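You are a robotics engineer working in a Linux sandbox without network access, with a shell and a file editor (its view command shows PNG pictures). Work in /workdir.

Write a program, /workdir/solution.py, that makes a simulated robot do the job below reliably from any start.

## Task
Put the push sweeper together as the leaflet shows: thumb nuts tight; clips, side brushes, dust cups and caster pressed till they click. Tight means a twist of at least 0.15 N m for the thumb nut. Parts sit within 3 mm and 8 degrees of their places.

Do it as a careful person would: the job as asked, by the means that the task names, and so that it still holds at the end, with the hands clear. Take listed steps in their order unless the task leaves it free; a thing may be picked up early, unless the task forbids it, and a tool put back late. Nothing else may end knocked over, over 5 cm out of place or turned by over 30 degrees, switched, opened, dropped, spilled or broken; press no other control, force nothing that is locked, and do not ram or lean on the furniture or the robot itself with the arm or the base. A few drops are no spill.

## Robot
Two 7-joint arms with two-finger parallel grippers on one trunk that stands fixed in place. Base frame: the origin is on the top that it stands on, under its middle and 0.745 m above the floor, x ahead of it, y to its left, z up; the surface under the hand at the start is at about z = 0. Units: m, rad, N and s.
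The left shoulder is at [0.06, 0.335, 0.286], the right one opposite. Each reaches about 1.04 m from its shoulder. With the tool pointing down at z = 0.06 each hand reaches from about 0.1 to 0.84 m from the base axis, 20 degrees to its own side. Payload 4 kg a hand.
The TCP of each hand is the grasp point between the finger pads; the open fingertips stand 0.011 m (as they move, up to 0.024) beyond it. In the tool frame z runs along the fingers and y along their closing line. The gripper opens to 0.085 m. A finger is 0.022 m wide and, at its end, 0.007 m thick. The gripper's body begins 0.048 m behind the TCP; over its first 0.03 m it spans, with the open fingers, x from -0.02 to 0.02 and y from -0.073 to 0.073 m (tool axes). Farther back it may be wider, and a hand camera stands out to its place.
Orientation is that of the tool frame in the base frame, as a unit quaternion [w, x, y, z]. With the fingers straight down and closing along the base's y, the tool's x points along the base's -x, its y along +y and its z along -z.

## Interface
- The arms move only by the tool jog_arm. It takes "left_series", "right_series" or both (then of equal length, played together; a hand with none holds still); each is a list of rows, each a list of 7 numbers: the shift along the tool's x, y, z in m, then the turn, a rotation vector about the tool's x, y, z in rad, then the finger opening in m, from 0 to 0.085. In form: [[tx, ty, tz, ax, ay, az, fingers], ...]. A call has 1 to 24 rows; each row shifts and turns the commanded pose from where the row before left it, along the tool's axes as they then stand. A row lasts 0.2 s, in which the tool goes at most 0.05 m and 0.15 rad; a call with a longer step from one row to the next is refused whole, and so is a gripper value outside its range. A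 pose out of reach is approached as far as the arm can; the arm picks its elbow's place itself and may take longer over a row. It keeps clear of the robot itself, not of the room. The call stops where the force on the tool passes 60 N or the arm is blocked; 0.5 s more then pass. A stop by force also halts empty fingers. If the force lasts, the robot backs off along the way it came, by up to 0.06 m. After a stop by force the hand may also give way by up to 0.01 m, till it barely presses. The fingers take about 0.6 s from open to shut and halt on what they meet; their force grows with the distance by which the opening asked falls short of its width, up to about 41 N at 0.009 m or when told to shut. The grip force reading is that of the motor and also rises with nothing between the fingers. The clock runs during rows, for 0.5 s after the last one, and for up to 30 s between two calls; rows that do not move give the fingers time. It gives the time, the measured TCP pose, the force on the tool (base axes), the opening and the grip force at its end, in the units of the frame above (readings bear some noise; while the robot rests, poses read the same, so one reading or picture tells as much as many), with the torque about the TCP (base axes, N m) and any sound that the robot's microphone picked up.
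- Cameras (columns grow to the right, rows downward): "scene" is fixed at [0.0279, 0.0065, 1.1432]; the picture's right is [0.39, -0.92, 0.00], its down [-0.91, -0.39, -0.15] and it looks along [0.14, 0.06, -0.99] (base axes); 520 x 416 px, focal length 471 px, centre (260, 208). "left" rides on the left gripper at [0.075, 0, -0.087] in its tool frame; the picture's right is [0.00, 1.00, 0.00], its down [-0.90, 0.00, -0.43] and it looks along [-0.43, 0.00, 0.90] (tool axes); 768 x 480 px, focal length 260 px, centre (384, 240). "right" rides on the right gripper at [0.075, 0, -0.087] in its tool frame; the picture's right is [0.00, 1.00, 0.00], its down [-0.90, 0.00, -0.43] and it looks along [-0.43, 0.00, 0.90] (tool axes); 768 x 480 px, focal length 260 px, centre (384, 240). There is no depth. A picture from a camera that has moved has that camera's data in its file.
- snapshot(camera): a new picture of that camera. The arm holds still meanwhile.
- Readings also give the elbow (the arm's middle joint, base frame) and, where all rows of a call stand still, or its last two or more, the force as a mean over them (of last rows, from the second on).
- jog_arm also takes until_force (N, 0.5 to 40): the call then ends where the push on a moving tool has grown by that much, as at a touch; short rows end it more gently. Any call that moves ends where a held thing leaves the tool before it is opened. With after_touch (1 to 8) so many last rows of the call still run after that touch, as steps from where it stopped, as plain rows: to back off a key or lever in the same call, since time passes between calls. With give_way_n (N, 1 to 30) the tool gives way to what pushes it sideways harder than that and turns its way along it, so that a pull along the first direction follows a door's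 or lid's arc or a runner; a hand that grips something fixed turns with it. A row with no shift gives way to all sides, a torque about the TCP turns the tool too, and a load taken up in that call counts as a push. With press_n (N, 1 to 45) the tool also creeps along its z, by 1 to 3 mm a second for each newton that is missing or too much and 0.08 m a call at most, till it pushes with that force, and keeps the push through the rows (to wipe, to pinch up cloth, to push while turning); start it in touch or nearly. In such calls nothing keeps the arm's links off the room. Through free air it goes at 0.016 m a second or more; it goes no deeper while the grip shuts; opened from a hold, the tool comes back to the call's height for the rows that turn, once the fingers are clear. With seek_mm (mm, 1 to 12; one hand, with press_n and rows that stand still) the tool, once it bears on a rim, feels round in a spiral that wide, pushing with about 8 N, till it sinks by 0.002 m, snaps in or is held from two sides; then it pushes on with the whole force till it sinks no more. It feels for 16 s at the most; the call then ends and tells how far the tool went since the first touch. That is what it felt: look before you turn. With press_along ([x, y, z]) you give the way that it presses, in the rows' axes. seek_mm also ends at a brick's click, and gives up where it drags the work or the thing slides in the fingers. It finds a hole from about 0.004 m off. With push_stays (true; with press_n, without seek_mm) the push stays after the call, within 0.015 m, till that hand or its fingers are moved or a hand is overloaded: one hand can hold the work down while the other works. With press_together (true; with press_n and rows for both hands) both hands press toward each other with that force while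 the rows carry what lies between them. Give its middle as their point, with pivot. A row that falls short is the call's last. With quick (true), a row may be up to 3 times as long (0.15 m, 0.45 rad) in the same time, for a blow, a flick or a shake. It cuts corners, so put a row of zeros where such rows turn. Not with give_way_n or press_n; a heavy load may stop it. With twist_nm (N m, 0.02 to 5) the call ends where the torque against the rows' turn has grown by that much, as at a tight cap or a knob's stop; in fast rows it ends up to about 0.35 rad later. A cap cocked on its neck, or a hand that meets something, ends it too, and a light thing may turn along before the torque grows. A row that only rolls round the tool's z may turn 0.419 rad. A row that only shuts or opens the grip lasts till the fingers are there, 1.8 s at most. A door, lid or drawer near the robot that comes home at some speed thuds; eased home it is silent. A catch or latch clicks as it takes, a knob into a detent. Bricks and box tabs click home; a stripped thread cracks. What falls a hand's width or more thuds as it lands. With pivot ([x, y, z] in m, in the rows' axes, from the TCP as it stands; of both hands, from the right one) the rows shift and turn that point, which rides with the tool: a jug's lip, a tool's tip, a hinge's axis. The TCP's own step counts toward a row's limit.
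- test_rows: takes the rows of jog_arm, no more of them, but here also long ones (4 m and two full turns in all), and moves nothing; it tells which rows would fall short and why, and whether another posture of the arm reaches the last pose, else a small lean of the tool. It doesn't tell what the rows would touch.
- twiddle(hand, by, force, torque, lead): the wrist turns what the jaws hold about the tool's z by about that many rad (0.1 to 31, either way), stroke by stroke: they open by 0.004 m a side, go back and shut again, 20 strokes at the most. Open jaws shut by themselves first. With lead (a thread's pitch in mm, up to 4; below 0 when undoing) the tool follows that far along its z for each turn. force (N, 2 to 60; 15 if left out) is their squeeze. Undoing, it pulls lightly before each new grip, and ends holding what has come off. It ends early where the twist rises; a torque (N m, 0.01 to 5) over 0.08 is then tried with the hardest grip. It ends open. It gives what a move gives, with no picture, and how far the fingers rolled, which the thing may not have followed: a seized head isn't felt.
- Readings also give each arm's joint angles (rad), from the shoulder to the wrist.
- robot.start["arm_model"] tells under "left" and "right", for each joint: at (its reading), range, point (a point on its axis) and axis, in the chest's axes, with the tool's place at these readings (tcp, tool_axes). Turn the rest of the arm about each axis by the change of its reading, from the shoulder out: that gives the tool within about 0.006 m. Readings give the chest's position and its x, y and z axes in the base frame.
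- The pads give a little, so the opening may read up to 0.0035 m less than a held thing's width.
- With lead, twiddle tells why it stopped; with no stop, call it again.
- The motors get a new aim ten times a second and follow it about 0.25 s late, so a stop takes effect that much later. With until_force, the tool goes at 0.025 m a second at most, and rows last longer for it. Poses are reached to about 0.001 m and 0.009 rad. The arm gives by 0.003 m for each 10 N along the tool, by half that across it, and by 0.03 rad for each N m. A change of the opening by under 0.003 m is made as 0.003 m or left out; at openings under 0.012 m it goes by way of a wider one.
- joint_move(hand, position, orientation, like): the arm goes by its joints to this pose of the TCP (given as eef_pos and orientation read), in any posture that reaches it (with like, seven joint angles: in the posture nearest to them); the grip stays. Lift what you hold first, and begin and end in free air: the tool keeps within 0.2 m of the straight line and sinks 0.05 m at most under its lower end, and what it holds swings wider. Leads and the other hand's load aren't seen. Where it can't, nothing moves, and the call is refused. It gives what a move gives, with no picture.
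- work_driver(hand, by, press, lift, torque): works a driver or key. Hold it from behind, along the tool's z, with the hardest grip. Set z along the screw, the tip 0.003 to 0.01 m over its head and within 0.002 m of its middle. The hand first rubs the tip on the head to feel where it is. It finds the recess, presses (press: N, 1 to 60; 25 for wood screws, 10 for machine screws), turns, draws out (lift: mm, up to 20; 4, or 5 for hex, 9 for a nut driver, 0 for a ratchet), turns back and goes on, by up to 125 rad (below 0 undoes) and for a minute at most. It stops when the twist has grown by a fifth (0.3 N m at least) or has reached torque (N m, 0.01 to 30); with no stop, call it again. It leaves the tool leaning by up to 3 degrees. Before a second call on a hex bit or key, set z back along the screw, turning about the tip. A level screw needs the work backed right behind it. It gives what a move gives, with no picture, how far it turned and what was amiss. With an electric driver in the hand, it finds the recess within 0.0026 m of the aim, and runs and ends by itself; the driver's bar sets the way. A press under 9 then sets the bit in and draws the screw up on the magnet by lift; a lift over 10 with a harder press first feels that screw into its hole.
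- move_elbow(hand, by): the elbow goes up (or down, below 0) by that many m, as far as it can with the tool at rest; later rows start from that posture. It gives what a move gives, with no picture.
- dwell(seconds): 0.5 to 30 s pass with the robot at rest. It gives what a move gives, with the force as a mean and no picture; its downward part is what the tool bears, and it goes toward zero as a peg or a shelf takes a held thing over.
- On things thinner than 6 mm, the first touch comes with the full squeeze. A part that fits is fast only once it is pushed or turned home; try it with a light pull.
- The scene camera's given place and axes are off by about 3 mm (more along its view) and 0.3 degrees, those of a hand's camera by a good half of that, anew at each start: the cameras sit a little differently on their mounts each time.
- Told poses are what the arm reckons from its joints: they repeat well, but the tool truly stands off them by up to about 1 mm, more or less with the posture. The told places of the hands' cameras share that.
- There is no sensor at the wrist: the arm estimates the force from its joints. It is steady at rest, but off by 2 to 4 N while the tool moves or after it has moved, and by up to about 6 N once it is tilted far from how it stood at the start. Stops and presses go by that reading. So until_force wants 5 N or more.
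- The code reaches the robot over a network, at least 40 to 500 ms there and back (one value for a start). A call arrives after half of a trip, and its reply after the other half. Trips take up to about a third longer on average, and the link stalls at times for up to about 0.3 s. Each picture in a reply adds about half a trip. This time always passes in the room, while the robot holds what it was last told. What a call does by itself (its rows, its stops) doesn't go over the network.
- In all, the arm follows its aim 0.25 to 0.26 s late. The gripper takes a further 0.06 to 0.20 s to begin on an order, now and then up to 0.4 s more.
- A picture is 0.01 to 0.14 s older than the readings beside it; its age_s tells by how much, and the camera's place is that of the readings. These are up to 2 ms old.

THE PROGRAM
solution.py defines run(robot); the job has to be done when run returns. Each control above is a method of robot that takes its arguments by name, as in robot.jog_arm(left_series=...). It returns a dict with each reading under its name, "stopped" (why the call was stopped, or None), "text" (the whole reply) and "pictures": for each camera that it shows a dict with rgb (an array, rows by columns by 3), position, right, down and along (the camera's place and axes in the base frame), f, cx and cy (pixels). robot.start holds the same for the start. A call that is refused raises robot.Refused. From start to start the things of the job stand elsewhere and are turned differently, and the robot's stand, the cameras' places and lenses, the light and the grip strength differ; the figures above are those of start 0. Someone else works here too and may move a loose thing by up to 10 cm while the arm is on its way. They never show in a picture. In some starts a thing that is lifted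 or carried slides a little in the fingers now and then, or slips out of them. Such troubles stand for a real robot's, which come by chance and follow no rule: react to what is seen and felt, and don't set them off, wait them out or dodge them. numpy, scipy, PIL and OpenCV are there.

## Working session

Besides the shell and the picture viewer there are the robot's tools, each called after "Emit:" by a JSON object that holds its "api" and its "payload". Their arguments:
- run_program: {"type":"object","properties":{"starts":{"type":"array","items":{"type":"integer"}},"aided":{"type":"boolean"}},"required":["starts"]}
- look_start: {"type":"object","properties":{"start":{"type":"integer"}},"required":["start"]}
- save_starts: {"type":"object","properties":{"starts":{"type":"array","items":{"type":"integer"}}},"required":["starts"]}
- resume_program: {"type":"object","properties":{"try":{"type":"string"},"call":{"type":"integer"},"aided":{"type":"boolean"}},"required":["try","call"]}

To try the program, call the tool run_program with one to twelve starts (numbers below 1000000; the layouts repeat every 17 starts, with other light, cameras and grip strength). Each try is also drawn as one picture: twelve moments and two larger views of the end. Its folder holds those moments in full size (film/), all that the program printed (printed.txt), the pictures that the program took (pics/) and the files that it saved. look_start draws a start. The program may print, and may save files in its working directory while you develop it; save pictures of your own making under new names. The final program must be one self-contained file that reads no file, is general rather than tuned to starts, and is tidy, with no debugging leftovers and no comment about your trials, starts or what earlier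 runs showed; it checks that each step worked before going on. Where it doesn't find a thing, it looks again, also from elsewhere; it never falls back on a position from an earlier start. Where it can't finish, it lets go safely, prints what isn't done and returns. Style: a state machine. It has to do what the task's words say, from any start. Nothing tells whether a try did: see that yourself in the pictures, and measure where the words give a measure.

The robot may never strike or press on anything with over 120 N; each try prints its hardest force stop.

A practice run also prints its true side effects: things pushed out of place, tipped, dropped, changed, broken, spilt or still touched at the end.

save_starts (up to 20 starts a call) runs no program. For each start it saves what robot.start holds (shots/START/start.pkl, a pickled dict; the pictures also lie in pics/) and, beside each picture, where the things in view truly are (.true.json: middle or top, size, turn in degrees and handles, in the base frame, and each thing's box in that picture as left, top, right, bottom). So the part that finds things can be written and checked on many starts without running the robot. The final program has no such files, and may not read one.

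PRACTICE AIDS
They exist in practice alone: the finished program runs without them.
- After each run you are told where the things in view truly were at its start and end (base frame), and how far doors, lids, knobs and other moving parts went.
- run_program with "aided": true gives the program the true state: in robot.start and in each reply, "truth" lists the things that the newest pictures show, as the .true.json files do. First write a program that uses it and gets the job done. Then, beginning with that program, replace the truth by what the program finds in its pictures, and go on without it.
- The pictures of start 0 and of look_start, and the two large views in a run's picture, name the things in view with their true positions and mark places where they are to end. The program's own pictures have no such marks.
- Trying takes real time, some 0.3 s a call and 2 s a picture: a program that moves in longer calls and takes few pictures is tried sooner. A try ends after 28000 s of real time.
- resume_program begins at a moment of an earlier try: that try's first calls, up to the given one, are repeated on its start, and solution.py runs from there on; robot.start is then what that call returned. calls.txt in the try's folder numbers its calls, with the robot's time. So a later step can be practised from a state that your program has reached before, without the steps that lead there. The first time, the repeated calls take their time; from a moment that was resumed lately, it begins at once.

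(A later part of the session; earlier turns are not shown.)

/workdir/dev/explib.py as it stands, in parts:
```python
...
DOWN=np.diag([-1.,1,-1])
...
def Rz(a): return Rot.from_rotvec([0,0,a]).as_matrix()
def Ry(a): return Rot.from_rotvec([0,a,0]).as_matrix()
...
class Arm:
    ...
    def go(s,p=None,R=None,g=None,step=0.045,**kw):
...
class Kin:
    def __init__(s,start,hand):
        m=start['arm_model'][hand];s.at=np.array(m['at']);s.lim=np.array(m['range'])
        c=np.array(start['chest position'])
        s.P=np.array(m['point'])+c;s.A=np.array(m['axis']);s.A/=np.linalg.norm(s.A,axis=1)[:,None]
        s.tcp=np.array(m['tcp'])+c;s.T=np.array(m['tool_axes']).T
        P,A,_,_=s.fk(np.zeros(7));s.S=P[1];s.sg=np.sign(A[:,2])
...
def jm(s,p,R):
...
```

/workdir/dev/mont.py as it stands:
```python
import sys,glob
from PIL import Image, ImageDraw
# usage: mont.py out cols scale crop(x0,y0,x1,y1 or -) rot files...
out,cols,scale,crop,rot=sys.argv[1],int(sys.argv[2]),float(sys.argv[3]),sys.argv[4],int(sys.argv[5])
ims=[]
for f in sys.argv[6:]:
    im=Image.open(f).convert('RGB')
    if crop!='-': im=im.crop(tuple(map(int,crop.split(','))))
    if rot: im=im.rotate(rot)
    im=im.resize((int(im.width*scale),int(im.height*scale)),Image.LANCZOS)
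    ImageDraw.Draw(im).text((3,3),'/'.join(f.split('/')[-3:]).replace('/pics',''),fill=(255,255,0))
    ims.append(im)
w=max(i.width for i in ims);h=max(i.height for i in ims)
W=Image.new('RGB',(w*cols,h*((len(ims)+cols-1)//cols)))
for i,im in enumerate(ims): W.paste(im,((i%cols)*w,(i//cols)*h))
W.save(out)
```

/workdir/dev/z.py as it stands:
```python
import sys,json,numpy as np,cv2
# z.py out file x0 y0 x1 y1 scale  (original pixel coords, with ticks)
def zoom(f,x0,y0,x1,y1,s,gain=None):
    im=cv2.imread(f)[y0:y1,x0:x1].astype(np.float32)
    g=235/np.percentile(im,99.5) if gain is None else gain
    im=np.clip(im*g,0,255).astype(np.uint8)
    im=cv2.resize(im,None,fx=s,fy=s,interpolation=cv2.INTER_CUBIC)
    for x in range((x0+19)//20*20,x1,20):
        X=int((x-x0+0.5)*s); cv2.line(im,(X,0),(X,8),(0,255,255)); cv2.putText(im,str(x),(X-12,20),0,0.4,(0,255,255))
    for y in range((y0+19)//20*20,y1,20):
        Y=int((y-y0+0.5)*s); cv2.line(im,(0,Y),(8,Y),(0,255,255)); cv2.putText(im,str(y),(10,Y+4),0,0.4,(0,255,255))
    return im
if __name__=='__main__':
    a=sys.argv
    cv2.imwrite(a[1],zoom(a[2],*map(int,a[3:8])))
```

View /workdir/v/a.png

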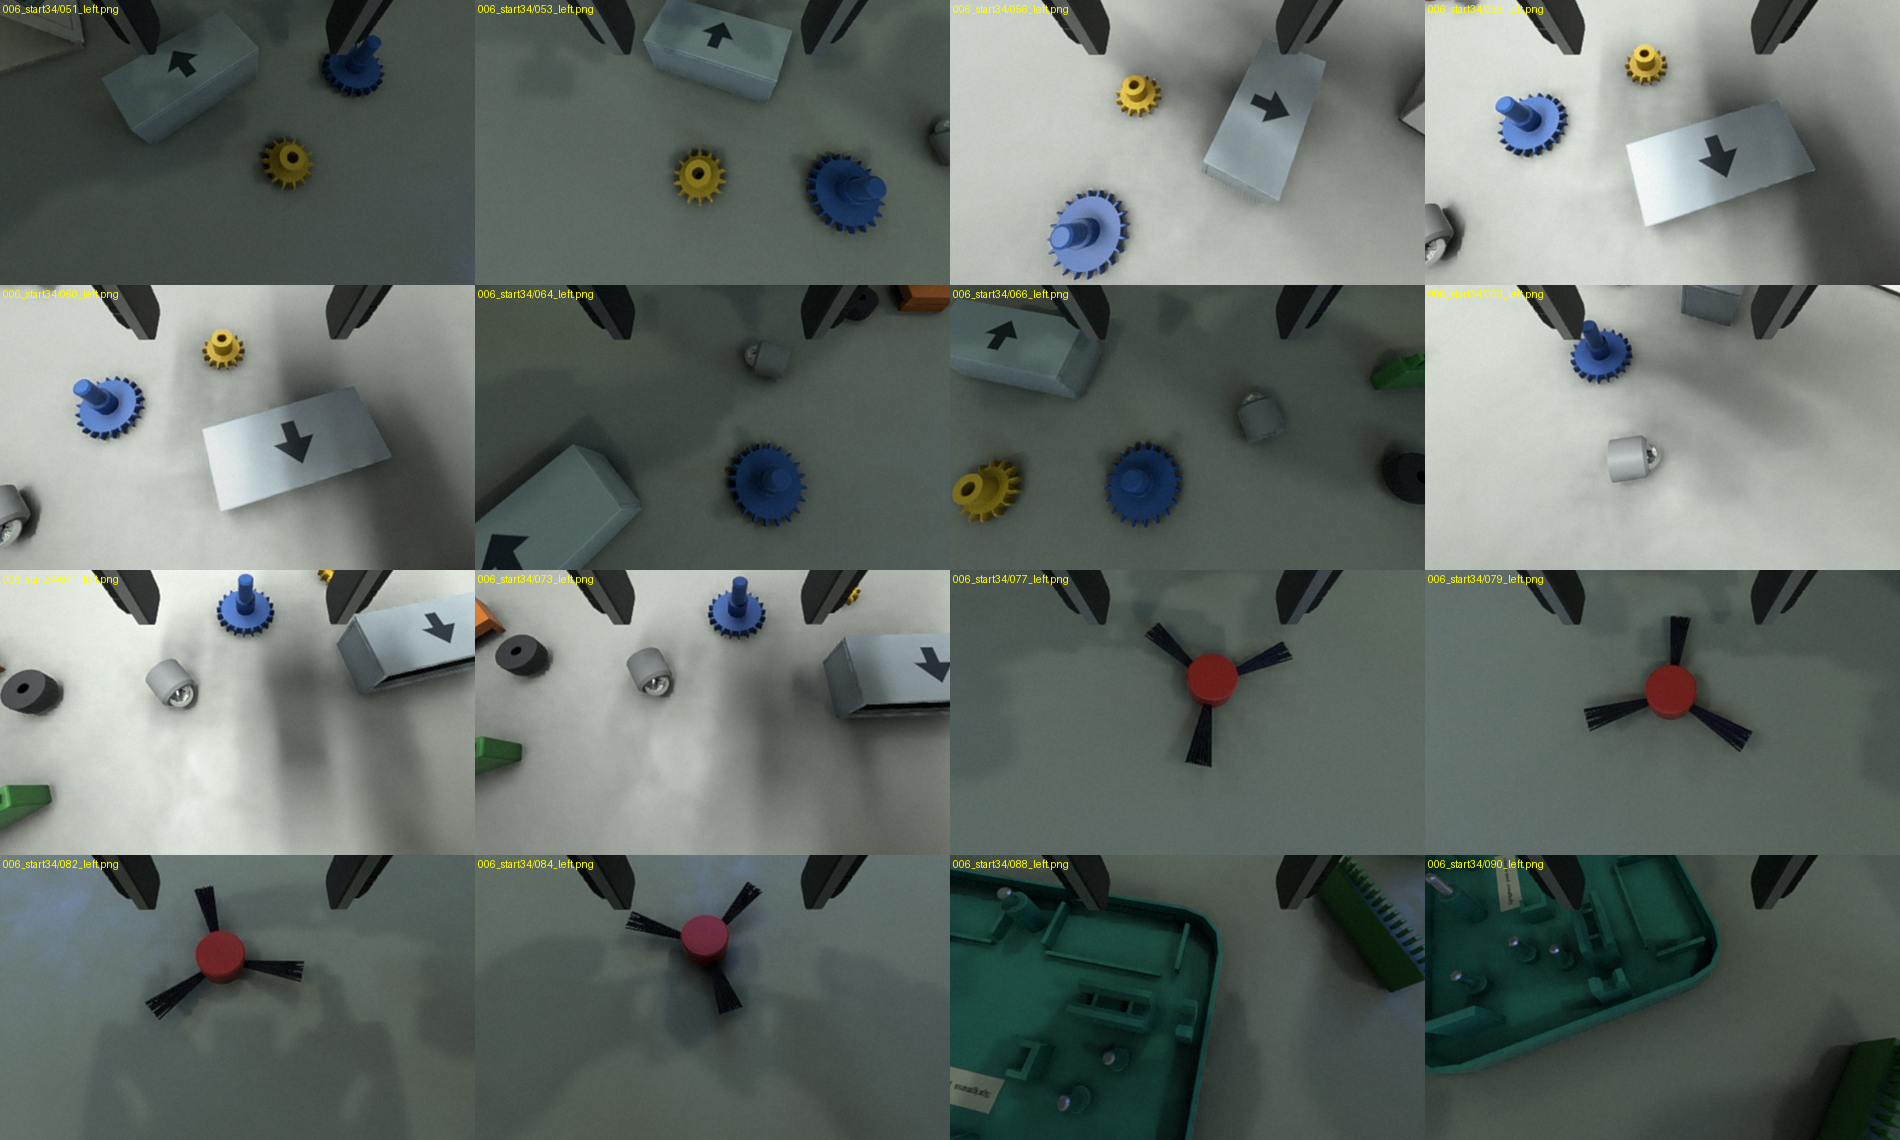

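```bash
cd /workdir
mkdir -p src; cat > src/a_head.py <<'EOF'
"""Assembles the push sweeper, step by step as its leaflet shows."""
import math
from dataclasses import dataclass, field

import cv2
import numpy as np
from scipy import ndimage
from scipy.spatial.transform import Rotation

MM = 0.001
EX, EY, EZ = np.eye(3)


# ---------------------------------------------------------------- rigid motions

def turn(vector):
    """The rotation matrix of a rotation vector."""
    return cv2.Rodrigues(np.asarray(vector, float))[0]


def turn_of(matrix):
    """The rotation vector of a rotation matrix."""
    return Rotation.from_matrix(matrix[:3, :3]).as_rotvec()


def pose(place=(0, 0, 0), axes=np.eye(3)):
    result = np.eye(4)
    result[:3, :3], result[:3, 3] = axes, place
    return result


def flat_pose(x, y, yaw, z=0.0):
    return pose((x, y, z), turn(EZ * yaw))


def inverse(frame):
    return pose(-frame[:3, :3].T @ frame[:3, 3], frame[:3, :3].T)


def apply(frame, points):
    return np.asarray(points, float) @ frame[:3, :3].T + frame[:3, 3]


def shifted(frame, by):
    return pose(frame[:3, 3] + by, frame[:3, :3])


def nudged(frame, step, about):
    """The frame shifted by step[:3] and turned by step[3:] about a point."""
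    spin = turn(step[3:])
    return pose(about + spin @ (frame[:3, 3] - about) + step[:3], spin @ frame[:3, :3])


def yaw_of(frame):
    return math.atan2(frame[1, 0], frame[0, 0])


def wrap(angle):
    return (angle + math.pi) % math.tau - math.pi


def norm(vector):
    return np.linalg.norm(vector, axis=-1)


def unit(vector):
    return vector / (norm(vector)[..., None] + 1e-12)


def angle_between(a, b):
    return math.acos(np.clip(unit(a) @ unit(b), -1, 1))
EOF
cat > src/b_solids.py <<'EOF'


# ---------------------------------------------------------------- shapes (given in mm)

class Solid:
    """A convex body between two outlines that have the same number of corners."""

    def __init__(self, foot, top, edges=True):
        self.corners = np.vstack([foot, top]) * MM
        self.sides = len(foot)
        self.has_edges = edges
        foot, top = self.corners[:self.sides], self.corners[self.sides:]
        along = np.roll(foot, -1, 0) - foot
        cap = unit(np.cross(along[0], along[1]))
        normals = np.vstack([unit(np.cross(along, top - foot)), cap, cap])
        anchors = np.vstack([foot, foot[0], top[0]])
        outward = np.sign(np.sum(normals * (anchors - self.corners.mean(0)), 1))
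        self.normals = normals * outward[:, None]
        self.offsets = np.sum(self.normals * anchors, 1)

    def edges(self):
        """Rows of: corner, corner, normal on one side, normal on the other side."""
        n, c, f = self.sides, self.corners, self.normals
        for i in range(n if self.has_edges else 0):
            j = (i + 1) % n
            yield c[i], c[j], f[i], f[n]
            yield c[n + i], c[n + j], f[i], f[n + 1]
            yield c[i], c[n + i], f[i], f[i - 1]

    def holds(self, points):
        return (points @ self.normals.T < self.offsets).all(1)


def prism(outline, low, high, axis=2, top=None, edges=True):
    """An outline drawn out along an axis."""
    def lifted(shape, level):
        return np.insert(np.asarray(shape, float), axis, level, 1)
    return Solid(lifted(outline, low), lifted(outline if top is None else top, high), edges)


def rectangle(x0, x1, y0, y1):
    return [(x0, y0), (x1, y0), (x1, y1), (x0, y1)]


def circle(radius, x=0.0, y=0.0, sides=24):
    angles = np.arange(sides) * math.tau / sides
    return np.c_[x + radius * np.cos(angles), y + radius * np.sin(angles)]


def rounded(half_x, half_y, radius, steps):
    """A rectangle whose corners are rounded in so many steps."""
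    points = []
    for k, (sx, sy) in enumerate([(1, 1), (-1, 1), (-1, -1), (1, -1)]):
        for angle in (k + np.linspace(0, 1, steps + 1)) * math.pi / 2:
            points.append((sx * (half_x - radius) + radius * math.cos(angle),
                           sy * (half_y - radius) + radius * math.sin(angle)))
    return np.array(points)


def box(x0, x1, y0, y1, z0, z1, edges=True):
    return prism(rectangle(x0, x1, y0, y1), z0, z1, edges=edges)


def rod(radius, low, high, x=0.0, y=0.0, axis=2, top=None, sides=24, edges=True):
    return prism(circle(radius, x, y, sides), low, high, axis,
                 None if top is None else circle(top, x, y, sides), edges)


def mark(outline, level, axis=2, facing=1):
    """The edges of a hole or of a print on a flat face."""
    corners = np.insert(np.asarray(outline, float), axis, level, 1) * MM
    normal = np.eye(3)[axis] * facing
    return [(a, b, normal, normal) for a, b in zip(corners, np.roll(corners, -1, 0))]


class Shape:
    """Solids and marks, with points strung along the edges that a picture may show."""

    def __init__(self, solids, marks=(), spacing=1.5):
        self.solids = solids
        self.corners = np.vstack([s.corners for s in solids])
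        self.low, self.high = self.corners.min(0), self.corners.max(0)
        self.centre = (self.low + self.high) / 2
        self.radius = norm(self.corners - self.centre).max()
        self.normals = np.vstack([s.normals for s in solids])
        self.offsets = np.concatenate([s.offsets for s in solids])
        self.first_face = np.cumsum([0] + [len(s.offsets) for s in solids[:-1]])
        lines = np.array([e for s in solids for e in s.edges()] + [e for m in marks for e in m])
        counts = np.maximum(1, np.round(norm(lines[:, 1] - lines[:, 0]) / (spacing * MM))).astype(int)
        self.line = np.repeat(np.arange(len(lines)), counts)
        self.share = np.concatenate([(np.arange(n) + 0.5) / n for n in counts])[:, None]
        self.lines = lines
        a, b, one, other = np.moveaxis(lines[self.line], 1, 0)
        points = a + (b - a) * self.share
        facing = np.sum(one * other, 1)
        beyond = [self.holds(points + 0.15 * MM * way) for way in (one - other, other - one, one + other)]
        filled = np.sum(beyond, 0)
        is_mark = facing > 0.9999
        keep = is_mark | np.where(facing > 0.9, ~beyond[2], (filled == 0) | (filled == 2))
        self.keep = keep
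        self.points, self.tangents = points[keep], unit(b - a)[keep]
        self.one, self.other = one[keep], other[keep]
        self.sharp = (is_mark | (facing < 0.9))[keep]

    def holds(self, points):
        return np.any([s.holds(points) for s in self.solids], 0)

    def hides(self, eye, points):
        """Which of the points lie behind the shape, seen from the eye (all in its own frame)."""
        rays = (points - eye).astype(np.float32)
        gap = (self.offsets - 0.05 * MM - self.normals @ eye).astype(np.float32)
        rate = rays @ self.normals.T.astype(np.float32)
        meet = gap / np.where(np.abs(rate) < 1e-9, 1e-9, rate)
        enters = np.maximum.reduceat(np.where(rate <= -1e-9, meet, 0), self.first_face, 1)
        leaves = np.minimum.reduceat(np.where(rate > -1e-9, meet, 2), self.first_face, 1)
        return ((enters < leaves) & (enters < 1 - 0.3 * MM / norm(rays)[:, None])).any(1)

    def in_sight(self, eye):
        """The numbers of the edge points that the eye (in the shape's frame) can see."""
        to_eye = eye - self.points
        one, other = np.sum(to_eye * self.one, 1) > 0, np.sum(to_eye * self.other, 1) > 0
        chosen = np.flatnonzero((one != other) | (self.sharp & one))
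        return chosen[~self.hides(eye, self.points[chosen])]
EOF
cat > dev/dims.py <<'EOF'
# parametric models for measuring
import sys; sys.path.insert(0,'/workdir/dev')
exec(open('/workdir/src/a_head.py').read()); exec(open('/workdir/src/b_solids.py').read())
class NS(dict):
    __getattr__=dict.__getitem__
def shell(p):
    S=[];M=[]
    out=rounded(p.hx,p.hy,p.rc,3);inn=rounded(p.hx-p.wall,p.hy-p.wall,p.rc-p.wall,3)
    S.append(prism(inn,0,p.floor))
    for i in range(len(out)):
        j=(i+1)%len(out);S.append(prism([out[i],out[j],inn[j],inn[i]],0,p.rim))
    for s in (1,-1):
        for x,y in ((p.sx,p.sy),(p.mx,p.my),(p.lx,p.ly)):
            S+=[rod(p.br,p.floor,p.bz,x,s*y),rod(p.pr,p.bz,p.pz,x,s*y)]
        S+=[rod(p.tbr,p.floor,p.tbz,p.lx,s*p.ty),rod(p.tr,p.tbz,p.tz,p.lx,s*p.ty)]
        S.append(box(p.lx-p.supx,p.lx+p.supx,s*p.supy0,s*p.supy1,p.floor,p.supz))
        for y0,y1 in ((p.ay0,p.ay1),(p.oy0,p.oy1)):
            for k in (1,-1):
                S.append(prism([(p.ax+k*p.aw,p.floor),(p.ax+k*p.aw,p.az),(p.ax+k*p.aw2,p.az),(p.ax+k*p.ag,p.az2),(p.ax+k*p.ag,p.floor)],s*y0,s*y1,1))
            S.append(box(p.ax-p.ag,p.ax+p.ag,s*y0,s*y1,p.floor,p.seat))
        for y0,y1 in ((p.r0,p.r1),(p.r2,p.r3)):
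            S.append(box(p.ax-p.ag,p.ax+p.ag,s*y0,s*y1,p.seat,p.rz))
        S.append(box(p.cx-p.cw,p.cx+p.cw,s*p.cy1,s*p.cy2,p.floor,p.cz))
        for k in (1,-1): S.append(box(p.cx+k*p.cg,p.cx+k*p.cw,s*p.cy0,s*p.cy1,p.floor,p.cz))
        for y0,y1 in ((p.by0,p.by1),(p.by2,p.by3)): S.append(box(p.bx0,p.bx1,s*y0,s*y1,p.floor,p.bh))
        S.append(box(p.fx0,p.fx1,s*p.fy0,s*p.fy1,p.floor,p.fh))
        S.append(box(p.gx0,p.gx1,s*p.fy0,s*p.fy1,p.floor,p.gh))
    S+=[rod(p.kbr,p.floor,p.kbz,p.kx,0),rod(p.kr,p.kbz,p.kz,p.kx,0)]
    M.append(mark(rectangle(p.lab0,p.lab1,-p.laby,p.laby),p.floor+0.2))
    return S,M
SHELL=dict(hx=95,hy=137,rc=30,wall=2.5,floor=3.5,rim=19,sx=6.5,sy=89.5,mx=29,my=76,lx=61.5,ly=86,br=5.5,bz=10,pr=2.8,pz=26.6,tbr=7,tbz=31.5,ty=28,tr=3,tz=46,
 supx=12,supy0=110,supy1=115,supz=31.5,ay0=65,ay1=104,oy0=120.5,oy1=128,ax=-18.5,aw=9,aw2=6.2,az=36.5,ag=3.6,az2=33.5,seat=26,r0=75,r1=77,r2=94,r3=96,rz=33.5,
 cx=16.3,cw=8.6,cg=5.8,cy0=39,cy1=46.7,cy2=50.3,cz=19,by0=17.3,by1=20.2,by2=108.8,by3=111.7,bx0=-84.7,bx1=-50.7,bh=13,fx0=-47.9,fx1=-45.7,fy0=20,fy1=99.6,fh=7.7,gx0=-91,gx1=-88.5,gh=12,
 kbr=7.5,kbz=26,kx=-68.7,kr=3.8,kz=38,lab0=29.6,lab1=45.6,laby=30)
EOF
cat > dev/fitdims.py <<'EOF'
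from dims import *
import json,glob
np.set_printoptions(precision=2,suppress=True,linewidth=200)
CAMT=pose([0.075,0,-0.087],np.array([[0,1,0],[-0.902,0,-0.4315],[-0.4315,0,0.902]]).T)
class V:
    def __init__(s,f):
        c=json.load(open(f.replace('.png','.json')));s.name=f
        A=np.array([c['right'],c['down'],c['along']]).T;U,_,W=np.linalg.svd(A)
        s.T=pose(c['position'],U@W);s.f=c['f'];s.c=np.array([c['cx'],c['cy']])-0.5
        s.bgr=cv2.imread(f);s.im=cv2.GaussianBlur(s.bgr.astype(np.float32),(0,0),0.6)
        s.gain=np.median(s.im[:280])
        m=np.zeros((480,768),np.uint8)
        P=np.array([(0,480),(0,470),(100,360),(200,335),(265,272),(302,272),(302,320),(270,400),(384,400)])
        cv2.fillPoly(m,[np.vstack([P,(P*[-1,1]+[768,0])[::-1]])],1);s.mask=m
    def proj(s,P,cal):
        q=apply(inverse(s.T@cal),P);return q[:,:2]/q[:,2:]*s.f+s.c
def search(v,uv,n,R):
    off=np.arange(-R-1,R+1.01,0.5);t=n[:,::-1]*[1,-1]
    pr=0
    for k in (-1,0,1):
        g=uv[:,None]+n[:,None]*off[None,:,None]+k*t[:,None]
        pr=pr+cv2.remap(v.im,g[...,0].astype(np.float32),g[...,1].astype(np.float32),cv2.INTER_LINEAR)/3
    g=norm(pr[:,2:]-pr[:,:-2])/v.gain;o=off[1:-1]
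    pk=(g[:,1:-1]>g[:,:-2])&(g[:,1:-1]>=g[:,2:])
    sc=np.where(pk,np.minimum(g[:,1:-1],0.3)*np.exp(-0.5*(o[1:-1]/(0.6*R))**2),0)
    j=sc.argmax(1)+1;i=np.arange(len(j));a,b,c=g[i,j-1],g[i,j],g[i,j+1]
    d=o[j]+0.25*(a-c)/np.minimum(a-2*b+c,-1e-6)
    return d,np.where(sc.max(1)>0,np.clip((b-0.04)/0.15,0,1),0)
def lines_of(S,M): return np.array([e for s in S for e in s.edges()]+[e for m in M for e in m])
def fit(build,p,free,views,T,cal,dof=(0,1,5),fitcal=False,Rs=(4,3,3,2,2,2,2),spacing=1.5,perview=False):
    p=NS(p);views=list(views)
    for R in Rs:
        S,M=build(p);sh=Shape(S,M,spacing)
        def pts(p):
            L=lines_of(*build(p))[sh.line];return (L[:,0]+(L[:,1]-L[:,0])*sh.share)[sh.keep]
        dP=[(pts(NS(p,**{k:p[k]+0.01}))-sh.points)/0.01 for k in free]
        J=[];D=[];W=[]
        for vi,v in enumerate(views):
            eye=apply(inverse(T),(v.T@cal)[:3,3]);i=sh.in_sight(eye);P=apply(T,sh.points[i]);uv=v.proj(P,cal)
            ok=(uv>6).all(1)&(uv<[762,474]).all(1)&(apply(inverse(v.T),P)[:,2]>0.03);i,P,uv=i[ok],P[ok],uv[ok]
            ok=v.mask[uv[:,1].astype(int),uv[:,0].astype(int)]==0;i,P,uv=i[ok],P[ok],uv[ok]
            if len(i)<10: continue
            t=unit(v.proj(P+1e-4*sh.tangents[i]@T[:3,:3].T,cal)-uv);n=t[:,::-1]*[1,-1]
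            d,w=search(v,uv,n,R);cols=[]
            f=lambda P,c=cal:np.sum((v.proj(P,c)-uv)*n,1)
            for k in dof: cols.append(f(apply(nudged(T,np.eye(6)[k]*1e-5,T[:3,3]),sh.points[i]))/1e-2)
            if fitcal:
                for k in range(6): cols.append(f(P,cal@nudged(np.eye(4),np.eye(6)[k]*1e-5,np.zeros(3)))/1e-2)
            for q in dP: cols.append(f(apply(T,sh.points[i]+q[i]*0.01))/0.01)
            if perview:
                for vj in range(len(views)):
                    for k in range(3): cols.append(f(P+np.eye(3)[k]*1e-5)/1e-2 if vj==vi else np.zeros(len(i)))
            J.append(np.array(cols).T);D.append(d);W.append(w)
        J=np.vstack(J);D=np.concatenate(D);W=np.concatenate(W);x=np.zeros(J.shape[1])
        reg=np.full(len(x),0.3)
        if perview: reg[-3*len(views):]=300
        for it in range(6):
            r=D-J@x;w=W/(1+(r/(0.25*R))**2)**2
            H=J.T@(J*w[:,None])+np.diag(reg);x=np.linalg.solve(H,J.T@(w*D))
        st=np.zeros(6);st[list(dof)]=x[:len(dof)]*1e-3;T=nudged(T,st,T[:3,3]);k=len(dof)
        if fitcal: cal=cal@nudged(np.eye(4),x[k:k+6]*1e-3,np.zeros(3));k+=6
        for j,name in enumerate(free): p[name]+=x[k+j]
    sd=np.sqrt(np.diag(np.linalg.inv(H)))
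    print('rms',np.sqrt(np.sum(w*r*r)/w.sum()).round(3),'inl',(np.sum(W*(np.abs(r)<0.7))/len(r)).round(2),'T',T[:3,3]*1000,np.degrees(turn_of(T)),'cal',cal[:3,3]*1000,turn_of(cal)*1000)
    print(', '.join(f'{n}={p[n]:.2f}'+('?' if sd[k+j]>0.25 else '') for j,n in enumerate(free)))
    if perview: print(x[-3*len(views):].reshape(-1,3).round(2).tolist())
    return p,T,cal
def draw(v,build,p,T,cal,scale=4,size=None,gain=None):
    sh=Shape(*build(NS(p)),spacing=1.0);i=sh.in_sight(apply(inverse(T),(v.T@cal)[:3,3]));uv=v.proj(apply(T,sh.points[i]),cal)
    c=(uv.min(0)+uv.max(0))/2;h=(uv.max(0)-uv.min(0))/2+8 if size is None else np.array(size)/2
    A=np.array([[scale,0,-(c[0]-h[0])*scale],[0,scale,-(c[1]-h[1])*scale]])
    im=cv2.warpAffine(v.bgr,A,tuple((2*h*scale).astype(int).tolist()),flags=cv2.INTER_CUBIC)
    im=np.clip(im*(230/np.percentile(im,99) if gain is None else gain),0,255).astype(np.uint8)
    for q in uv@A[:,:2].T+A[:,2]: cv2.circle(im,tuple((q*16).astype(int).tolist()),12,(0,0,255),-1,cv2.LINE_AA,4)
    return im
EOF
cat > dev/m1.py <<'EOF'
from fitdims import *
import pickle
fs=sorted(glob.glob('runs/004_start0/pics/*_left.png'))[10:]
views=[V(f) for f in fs]
T=flat_pose(0.304,0.04,0);cal=np.eye(4)
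p,T,cal=fit(shell,SHELL,[],views,T,cal,fitcal=True,Rs=(6,5,4,3,3,2))
p,T,cal=fit(shell,p,list(SHELL),views,T,cal,fitcal=True,Rs=(3,3,2,2,2,2),perview=True)
pickle.dump((dict(p),T,cal),open('dev/shell.pkl','wb'))
cv2.imwrite('v/a.png',draw(views[12-2+0],shell,p,T,cal,3.2))
EOF
time python3 dev/m1.py
```

```text
rms 0.301 inl 0.6 T [304.89  40.74   0.  ] [ 0.    0.   -0.19] cal [-2.36 -1.05  0.11] [2.09 1.54 0.55]

rms 0.203 inl 0.77 T [305.32  40.7    0.  ] [ 0.    0.   -0.18] cal [-2.46 -1.07 -0.51] [0.83 1.92 0.47]
hx=94.88, hy=136.82, rc=29.84, wall=2.71, floor=4.29, rim=19.97, sx=6.05, sy=89.96, mx=28.41, my=75.98, lx=61.12, ly=86.57, br=6.23, bz=10.99, pr=2.93, pz=27.14, tbr=7.03, tbz=31.61, ty=26.99, tr=2.90, tz=45.70, supx=11.87, supy0=110.58, supy1=115.41, supz=31.53, ay0=65.06, ay1=103.84, oy0=120.48, oy1=127.80, ax=-18.96, aw=8.93, aw2=5.75, az=37.15, ag=3.45, az2=34.12, seat=28.11, r0=74.88, r1=77.02, r2=93.90, r3=96.01, rz=34.23, cx=15.74, cw=8.65, cg=5.84, cy0=39.09, cy1=46.54, cy2=50.36, cz=20.05, by0=17.55, by1=20.28, by2=108.63, by3=111.47, bx0=-84.78, bx1=-51.09, bh=14.09, fx0=-48.15, fx1=-45.99, fy0=20.13, fy1=99.84, fh=9.14, gx0=-91.77, gx1=-89.65, gh=12.18, kbr=8.02, kbz=29.98, kx=-68.95, kr=3.96, kz=39.03, lab0=28.99, lab1=45.06, laby=30.02
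[[0.03, -0.04, -0.02], [0.14, 0.06, -0.12], [0.07, -0.01, -0.12], [-0.06, 0.05, -0.11], [-0.05, 0.09, -0.09], [-0.09, 0.08, -0.13], [-0.16, 0.05, 0.03], [-0.05, -0.15, 0.17], [0.17, 0.11, -0.0], [-0.15, 0.01, 0.2], [0.18, -0.04, 0.1], [0.09, -0.06, 0.08], [0.06, -0.07, 0.19], [-0.28, 0.04, -0.05], [-0.06, 0.04, 0.05], [0.08, -0.16, -0.1], [0.07, -0.01, -0.08]]
real	0m46.817s
user	0m55.510s
sys	0m3.038s
```

View /workdir/v/a.png

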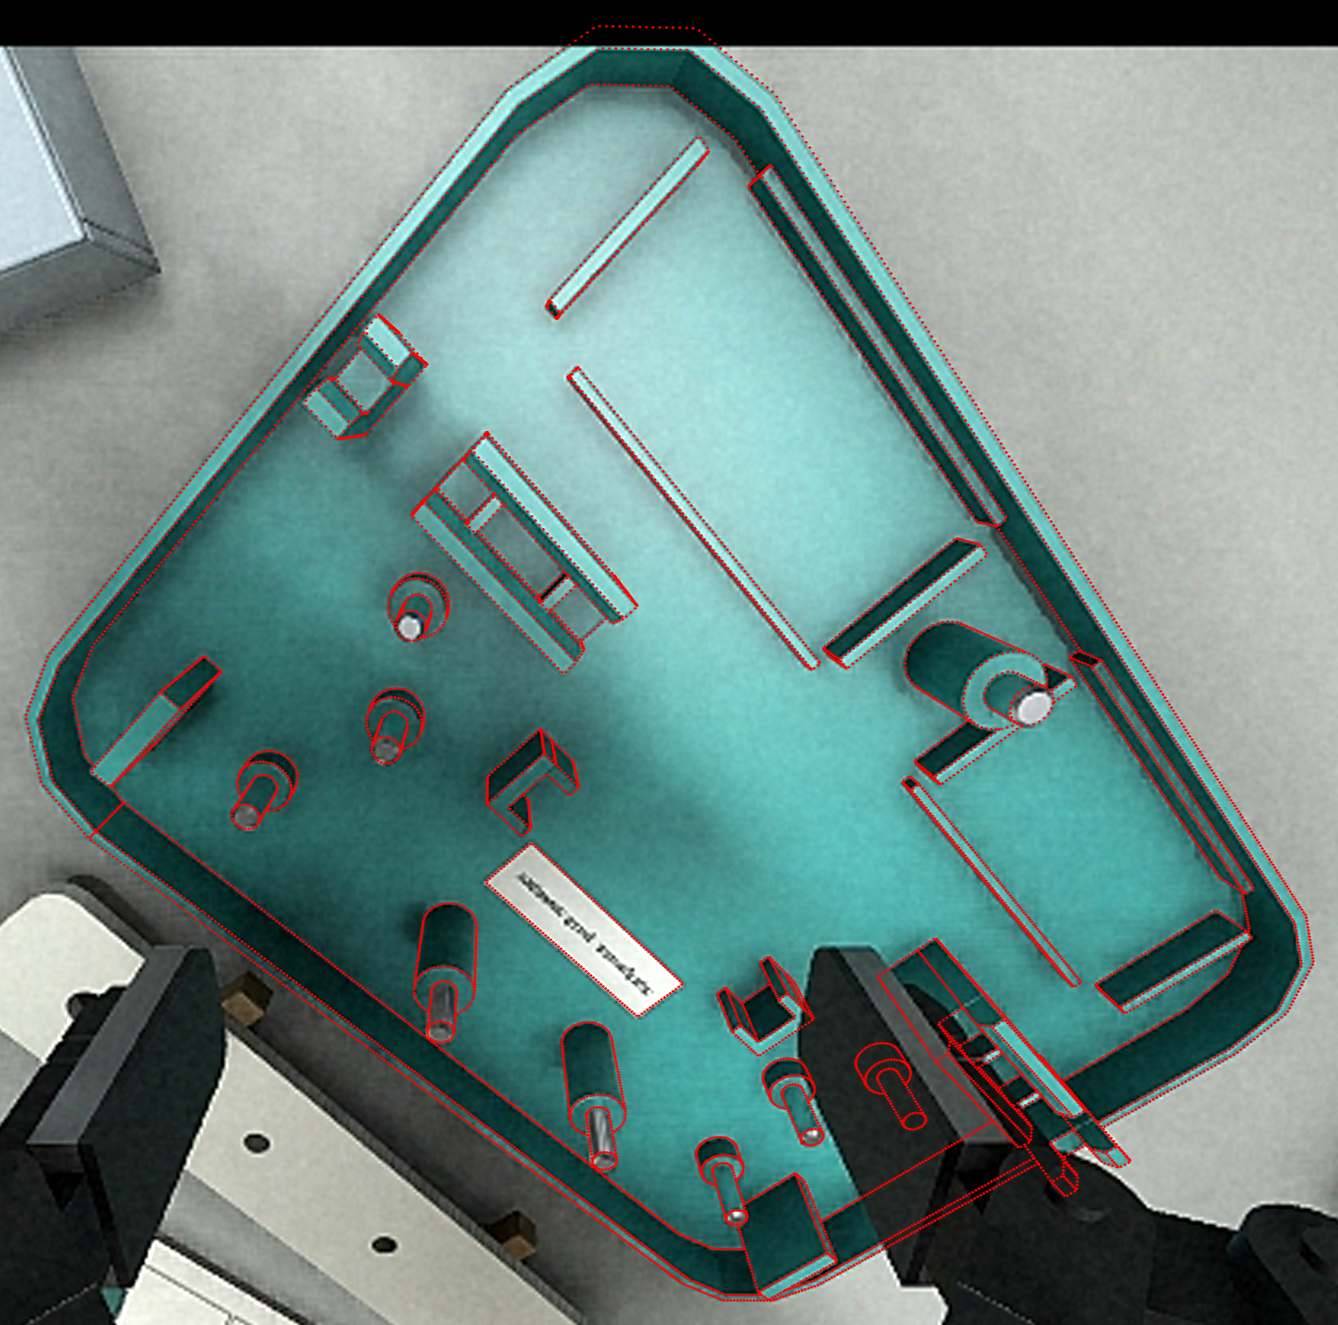

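```bash
cd /workdir; cat >> dev/dims.py <<'EOF'
def teeth(n,r0,r1,w0,w1,z0,z1,ph=0):
    out=[]
    for k in range(n):
        a=k*math.tau/n+ph;R=np.array([[math.cos(a),-math.sin(a)],[math.sin(a),math.cos(a)]])
        out.append(prism(np.array([(r0,-w0),(r1,-w1),(r1,w1),(r0,w0)])@R.T,z0,z1))
    return out
def gear(p):
    S=[rod(p.r0,0,p.t),rod(p.hr,p.t,p.h)]+teeth(int(p.n),p.r0-0.5,p.r1,p.w0,p.w1,0,p.t)
    if 'sr' in p: return S+[rod(p.sr,p.h,p.sh)],[]
    return S,[mark(circle(p.hole),p.h)]
SMALL=dict(n=12,r0=9.7,r1=13.5,t=7,hr=7,h=20,hole=3.4,w0=1.3,w1=0.4)
MID=dict(n=14,r0=11.7,r1=15.5,t=7,hr=7,h=20,hole=3.4,w0=1.3,w1=0.4)
LARGE=dict(n=20,r0=17.7,r1=21.5,t=7,hr=6.5,h=20,sr=5,sh=38,w0=1.3,w1=0.4)
def nut(p): return [rod(p.r,0,p.h)],[mark(circle(p.hole),p.h)]
NUT=dict(r=12.2,h=16,hole=3.4)
def cup(p):
    A=[(p.a0,-p.aw),(p.a1,-p.aw),(p.a1,-p.ah),(p.a2,0),(p.a1,p.ah),(p.a1,p.aw),(p.a0,p.aw)]
    return [box(-p.x,p.x,-p.y,p.y,0,p.h)],[mark(A,p.h),mark(rectangle(-p.y+p.w,p.y-p.w,p.m0,p.m1),p.x,0)]
CUP=dict(x=20,y=43.5,h=34,a0=-11,a1=0,a2=11,aw=3,ah=8,w=2.5,m0=6,m1=31.5)
def cover(p):
    return [prism(rounded(p.x,p.y,p.rc,4),0,p.h)],[mark(circle(r,0,s*y),p.h) for s in (1,-1) for r,y in ((p.r1,p.y1),(p.r2,p.y2))]
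COVER=dict(x=23,y=117,rc=8,h=6,r1=3.8,y1=27,r2=6,y2=86.5)
def brush(p):
    S=[rod(p.r,0,p.h)]
    for k in range(3):
        a=k*math.tau/3;s=prism([(-p.w0,p.z0-1),(p.w0,p.z0-1),(p.w0,p.z0+1),(-p.w0,p.z0+1)],p.r-1,p.L,0,[(-p.w1,p.z1-1),(p.w1,p.z1-1),(p.w1,p.z1+1),(-p.w1,p.z1+1)])
        c=s.corners@turn(EZ*a).T/MM;S.append(Solid(c[:4],c[4:]))
    return S,[]
BRUSH=dict(r=12.5,h=14,L=45,w0=2.3,w1=6,z0=10,z1=16)
def clip(p):
    return [box(-p.x,p.x,-p.y,p.y,p.t,p.h),box(p.xi,p.x,-p.y,p.y,0,p.t),box(-p.x,-p.xi,-p.y,p.y,0,p.t)],[]
CLIP=dict(x=13.5,y=17,h=16,t=11,xi=10)
def wheel(p):
    return [rod(p.r,p.y0,p.y1,axis=1,sides=32),rod(p.ar,-p.al,p.y0,axis=1),rod(p.ar,p.y1,p.al,axis=1)],[mark(circle(p.hub),p.y1,1)]
WHEEL=dict(r=26,y0=-6.5,y1=5,ar=3,al=14.5,hub=21)
def roller(p):
    return [rod(p.r,-p.l,p.l,axis=1),rod(p.ar,-p.al,-p.l,axis=1),rod(p.ar,p.l,p.al,axis=1)],[]
ROLLER=dict(r=20.5,l=60,ar=3,al=74)
def caster(p):
    return [rod(p.r,0,p.h),rod(p.r,p.h,p.h2,top=p.r2),rod(p.br,p.h2,p.h3,top=p.br*0.8),rod(p.br*0.8,p.h3,p.h4,top=p.br*0.35)],[]
CASTER=dict(r=10,h=16,h2=18,r2=8,br=7,h3=21,h4=24)
def comb(p):
    return [box(-p.x,p.x,-p.y,p.y,0,p.h)]+[box(-p.tx,p.tx,k*p.pitch-p.ty,k*p.pitch+p.ty,p.h,p.th) for k in np.arange(int(p.n))-(p.n-1)/2],[]
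COMB=dict(x=5,y=46,h=28,tx=1,ty=1.5,th=37,pitch=6,n=15)
EOF
cat >> dev/fitdims.py <<'EOF'
def score(sh,views,T,cal):
    tot=0;n=0
    for v in views:
        i=sh.in_sight(apply(inverse(T),(v.T@cal)[:3,3]));P=apply(T,sh.points[i]);uv=v.proj(P,cal)
        ok=(uv>6).all(1)&(uv<[762,474]).all(1);i,P,uv=i[ok],P[ok],uv[ok]
        ok=v.mask[uv[:,1].astype(int),uv[:,0].astype(int)]==0;i,P,uv=i[ok],P[ok],uv[ok]
        if len(i)<5: continue
        t=unit(v.proj(P+1e-4*sh.tangents[i]@T[:3,:3].T,cal)-uv);d,w=search(v,uv,t[:,::-1]*[1,-1],2)
        tot+=np.sum(w*np.exp(-d*d));n+=len(i)
    return tot/max(n,1)
def near(views,c,dmax=0.2):
    out=[]
    for v in views:
        q=apply(inverse(v.T),c);uv=q[:2]/q[2]*v.f+v.c
        if q[2]>0 and norm(q)<dmax and 30<uv[0]<738 and 20<uv[1]<290: out.append(v)
    return out
def bestyaw(build,p,views,T,cal,span,n=12):
    sh=Shape(*build(NS(p)));Ts=[T@flat_pose(0,0,a) for a in np.arange(n)*span/n]
    s=[score(sh,views,t,cal) for t in Ts];return Ts[int(np.argmax(s))],max(s)
def grid(ims,cols):
    h=max(i.shape[0] for i in ims);w=max(i.shape[1] for i in ims);W=np.zeros((h*((len(ims)+cols-1)//cols),w*cols,3),np.uint8)
    for k,i in enumerate(ims): W[k//cols*h:k//cols*h+i.shape[0],k%cols*w:k%cols*w+i.shape[1]]=i
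    return W
EOF
cat > dev/m2.py <<'EOF'
from fitdims import *
import pickle
ps,Ts,c0=pickle.load(open('dev/shell.pkl','rb'))
L=[V(f) for f in sorted(glob.glob('runs/006_start34/pics/*_left.png'))[1:]]
R=[V(f) for f in sorted(glob.glob('runs/006_start34/pics/*_right.png'))[1:]]
L4=[V(f) for f in sorted(glob.glob('runs/004_start0/pics/*_left.png'))[10:]]
_,TL,cl=fit(shell,ps,[],L[14:],flat_pose(.304,.04,0),np.eye(4),fitcal=True,Rs=(7,5,4,3,2))
rad=math.radians
p,T,cr=fit(cup,CUP,[],R[3:],flat_pose(.33,-.164,rad(152+90)),np.eye(4),fitcal=True,Rs=(7,5,4,3,2))
p,T,cr=fit(cup,CUP,list(CUP),R[3:],T,cr,fitcal=True,Rs=(3,3,2,2))
ims=[draw(R[13],cup,p,T,cr,3,(120,120))]
pickle.dump((cl,cr,c0),open('dev/cal.pkl','wb'))
for nm,b,P,c,vs,cal in [('small',gear,SMALL,(.233,-.191),R,cr),('mid',gear,MID,(.286,-.309),R,cr),('large',gear,LARGE,(.341,.417),L,cl),('nut',nut,NUT,(.291,-.253),R,cr),('brush',brush,BRUSH,(.22,.547),L,cl)]:
    vs=near(vs,np.array([*c,0.01]));print(nm,len(vs));T=flat_pose(*c,0)
    _,T,_=fit(b,P,[],vs,T,cal,dof=(0,1),Rs=(5,3))
    if 'n' in P:
        res=[(bestyaw(b,dict(P,n=n),vs,T,cal,math.tau/n,8),n) for n in range(P['n']-2,P['n']+3)];print([(n,round(r[1],2)) for r,n in res])
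        (T,_),n=max(res,key=lambda r:r[0][1]);P=dict(P,n=n)
    if nm=='brush': T,_=bestyaw(b,P,vs,T,cal,math.tau/3,40)
    p,T,_=fit(b,P,[k for k in P if k!='n'],vs,T,cal,Rs=(4,3,3,2,2,2),spacing=1)
    vs.sort(key=lambda v:-v.gain)
    ims+=[draw(v,b,p,T,cal,360/(180 if nm=='brush' else 90),(180,180) if nm=='brush' else (90,90)) for v in vs[:2]]
cv2.imwrite('v/a.png',grid(ims,4))
EOF
time python3 dev/m2.py
```

```text
rms 0.275 inl 0.49 T [304.22  39.41   0.  ] [ 0.  0. -0.] cal [-0.79 -1.67 -3.  ] [ 1.19  3.74 -0.87]

rms 0.291 inl 0.6 T [ 329.   -163.44    0.  ] [  -0.     -0.   -117.55] cal [-1.7  -0.58 -3.16] [ 0.13  5.08 -1.02]

rms 0.226 inl 0.78 T [ 329.24 -163.75    0.  ] [  -0.     -0.   -117.45] cal [-1.38 -1.45 -2.43] [-2.46  3.04 -0.42]
x=19.87, y=43.19, h=33.17, a0=-10.85, a1=-1.30, a2=10.67, aw=3.65, ah=10.71, w=2.62, m0=6.85, m1=31.01
small 4
rms 0.48 inl 0.45 T [ 232.73 -190.77    0.  ] [0. 0. 0.] cal [-1.38 -1.45 -2.43] [-2.46  3.04 -0.42]

[(10, np.float64(0.55)), (11, np.float64(0.58)), (12, np.float64(0.67)), (13, np.float64(0.56)), (14, np.float64(0.53))]
rms 0.239 inl 0.79 T [ 232.63 -190.82    0.  ] [0.   0.   7.53] cal [-1.38 -1.45 -2.43] [-2.46  3.04 -0.42]
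r0=9.82, r1=13.66, t=7.39, hr=7.04, h=19.31, hole=3.32, w0=0.65, w1=0.50
mid 4
rms 0.422 inl 0.37 T [ 285.64 -309.04    0.  ] [0. 0. 0.] cal [-1.38 -1.45 -2.43] [-2.46  3.04 -0.42]

[(12, np.float64(0.54)), (13, np.float64(0.54)), (14, np.float64(0.68)), (15, np.float64(0.53)), (16, np.float64(0.52))]
rms 0.258 inl 0.73 T [ 285.6  -309.06    0.  ] [ 0.    0.   12.36] cal [-1.38 -1.45 -2.43] [-2.46  3.04 -0.42]
r0=11.85, r1=15.72, t=6.84, hr=7.02, h=19.11, hole=3.37, w0=1.09, w1=0.30
large 8
rms 0.508 inl 0.33 T [341.48 416.57   0.  ] [0. 0. 0.] cal [-0.79 -1.67 -3.  ] [ 1.19  3.74 -0.87]

[(18, np.float64(0.33)), (19, np.float64(0.35)), (20, np.float64(0.46)), (21, np.float64(0.33)), (22, np.float64(0.33))]
rms 0.283 inl 0.52 T [341.59 416.57   0.  ] [ 0.    0.   15.58] cal [-0.79 -1.67 -3.  ] [ 1.19  3.74 -0.87]
r0=17.82, r1=21.38, t=8.78, hr=6.81, h=20.35, sr=4.89, sh=36.89, w0=0.96, w1=0.38
nut 6
rms 0.475 inl 0.49 T [ 290.49 -252.7     0.  ] [0. 0. 0.] cal [-1.38 -1.45 -2.43] [-2.46  3.04 -0.42]

rms 0.254 inl 0.75 T [ 290.35 -252.59    0.  ] [0.   0.   0.01] cal [-1.38 -1.45 -2.43] [-2.46  3.04 -0.42]
r=12.66, h=15.38, hole=3.42
brush 4
rms 0.59 inl 0.03 T [219.24 546.8    0.  ] [0. 0. 0.] cal [-0.79 -1.67 -3.  ] [ 1.19  3.74 -0.87]

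rms 0.254 inl 0.13 T [219.67 546.45   0.  ] [ 0.    0.   92.91] cal [-0.79 -1.67 -3.  ] [ 1.19  3.74 -0.87]
r=12.40, h=13.78?, L=43.90?, w0=2.62, w1=6.06, z0=7.88?, z1=17.10?
real	0m13.294s
user	0m17.085s
sys	0m1.132s
```

View /workdir/v/a.png

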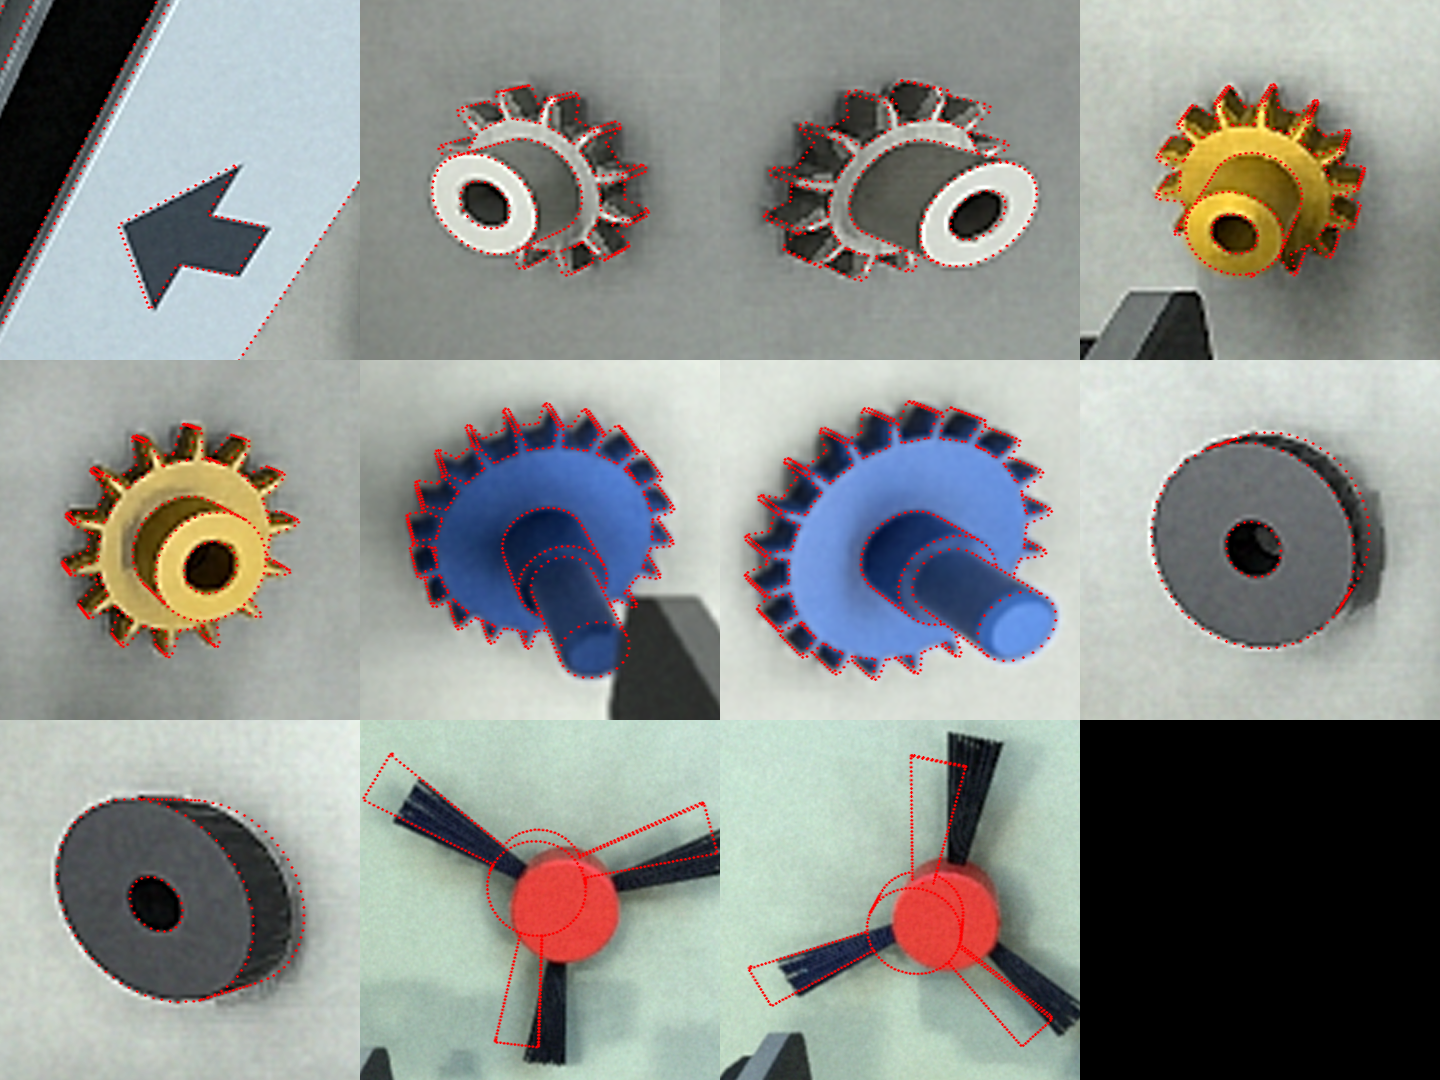

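```bash
cd /workdir; python3 - <<'EOF'
import sys; sys.path.insert(0,'dev')
from dims import *
import pickle
np.set_printoptions(precision=4,suppress=True)
X=[]
for i in list(range(18))+[23,34,40]:
    s=pickle.load(open(f'shots/{i}/start.pkl','rb'))
    for h in ['left','right']:
        q=s[h+'_orientation'];T=pose(s[h+'_eef_pos'],Rotation.from_quat(q,scalar_first=True).as_matrix());c=s['pictures'][h]
        C=inverse(T)@pose(c['position'],np.array([c['right'],c['down'],c['along']]).T)
        X.append(np.r_[C[:3,3],C[:3,2],C[:3,0]])
X=np.array(X);print(X.mean(0),X.std(0))
EOF
cat > dev/e1.py <<'EOF'
import json
def run(robot):
    L=Arm(robot,'left'); Rr=Arm(robot,'right')
    truth={}
    def snap(A):
        s=A.snap()
        for t in s.get('truth',[]) if isinstance(s.get('truth',[]),list) else s['truth']['things']:
            truth[t['name']+str(t['centre'])]={k:v for k,v in t.items() if k!='box'}
    def view(A,az,r,z,spin,tilt):
        sg=1 if A.h=='left' else -1
        a=az*sg
        R=Rz(a)@Ry(tilt)@Rz(math.pi+spin*sg)@DOWN
        w=np.array([0.06,0.335*sg,0])+Rz(a)@[r,0,0]
        p=w+0.3095*R[:,2]; p[2]=z
        if A.jm(p,R) is not None: snap(A)
    for A in (L,Rr): A.go(A.p*[1,1,0]+[0,0,0.36])
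    view(Rr,0,0.33,0.34,0,0.2)
    view(Rr,0,0.33,0.34,1.57,0.0)
    view(Rr,-0.3,0.45,0.34,0,-0.2)
    view(Rr,-0.7,0.33,0.34,0,0.2)
    view(Rr,0,0.25,0.45,0,0)
    view(L,-0.7,0.33,0.34,0,0.2)
    view(L,-0.3,0.45,0.34,0,-0.2)
    view(L,0,0.33,0.34,0,0.2)
    view(L,0.7,0.33,0.34,0,0.2)
    view(L,0.4,0.45,0.34,0,-0.2)
    json.dump(list(truth.values()),open('truth.json','w'))
    print(len(truth))
EOF
cat dev/explib.py dev/e1.py > solution.py
```

```text
[ 0.0751 -0.     -0.0874 -0.4301  0.      0.9028 -0.0002  1.     -0.0001] [0.0005 0.0005 0.0003 0.001  0.0011 0.0005 0.0011 0.     0.0012]
```

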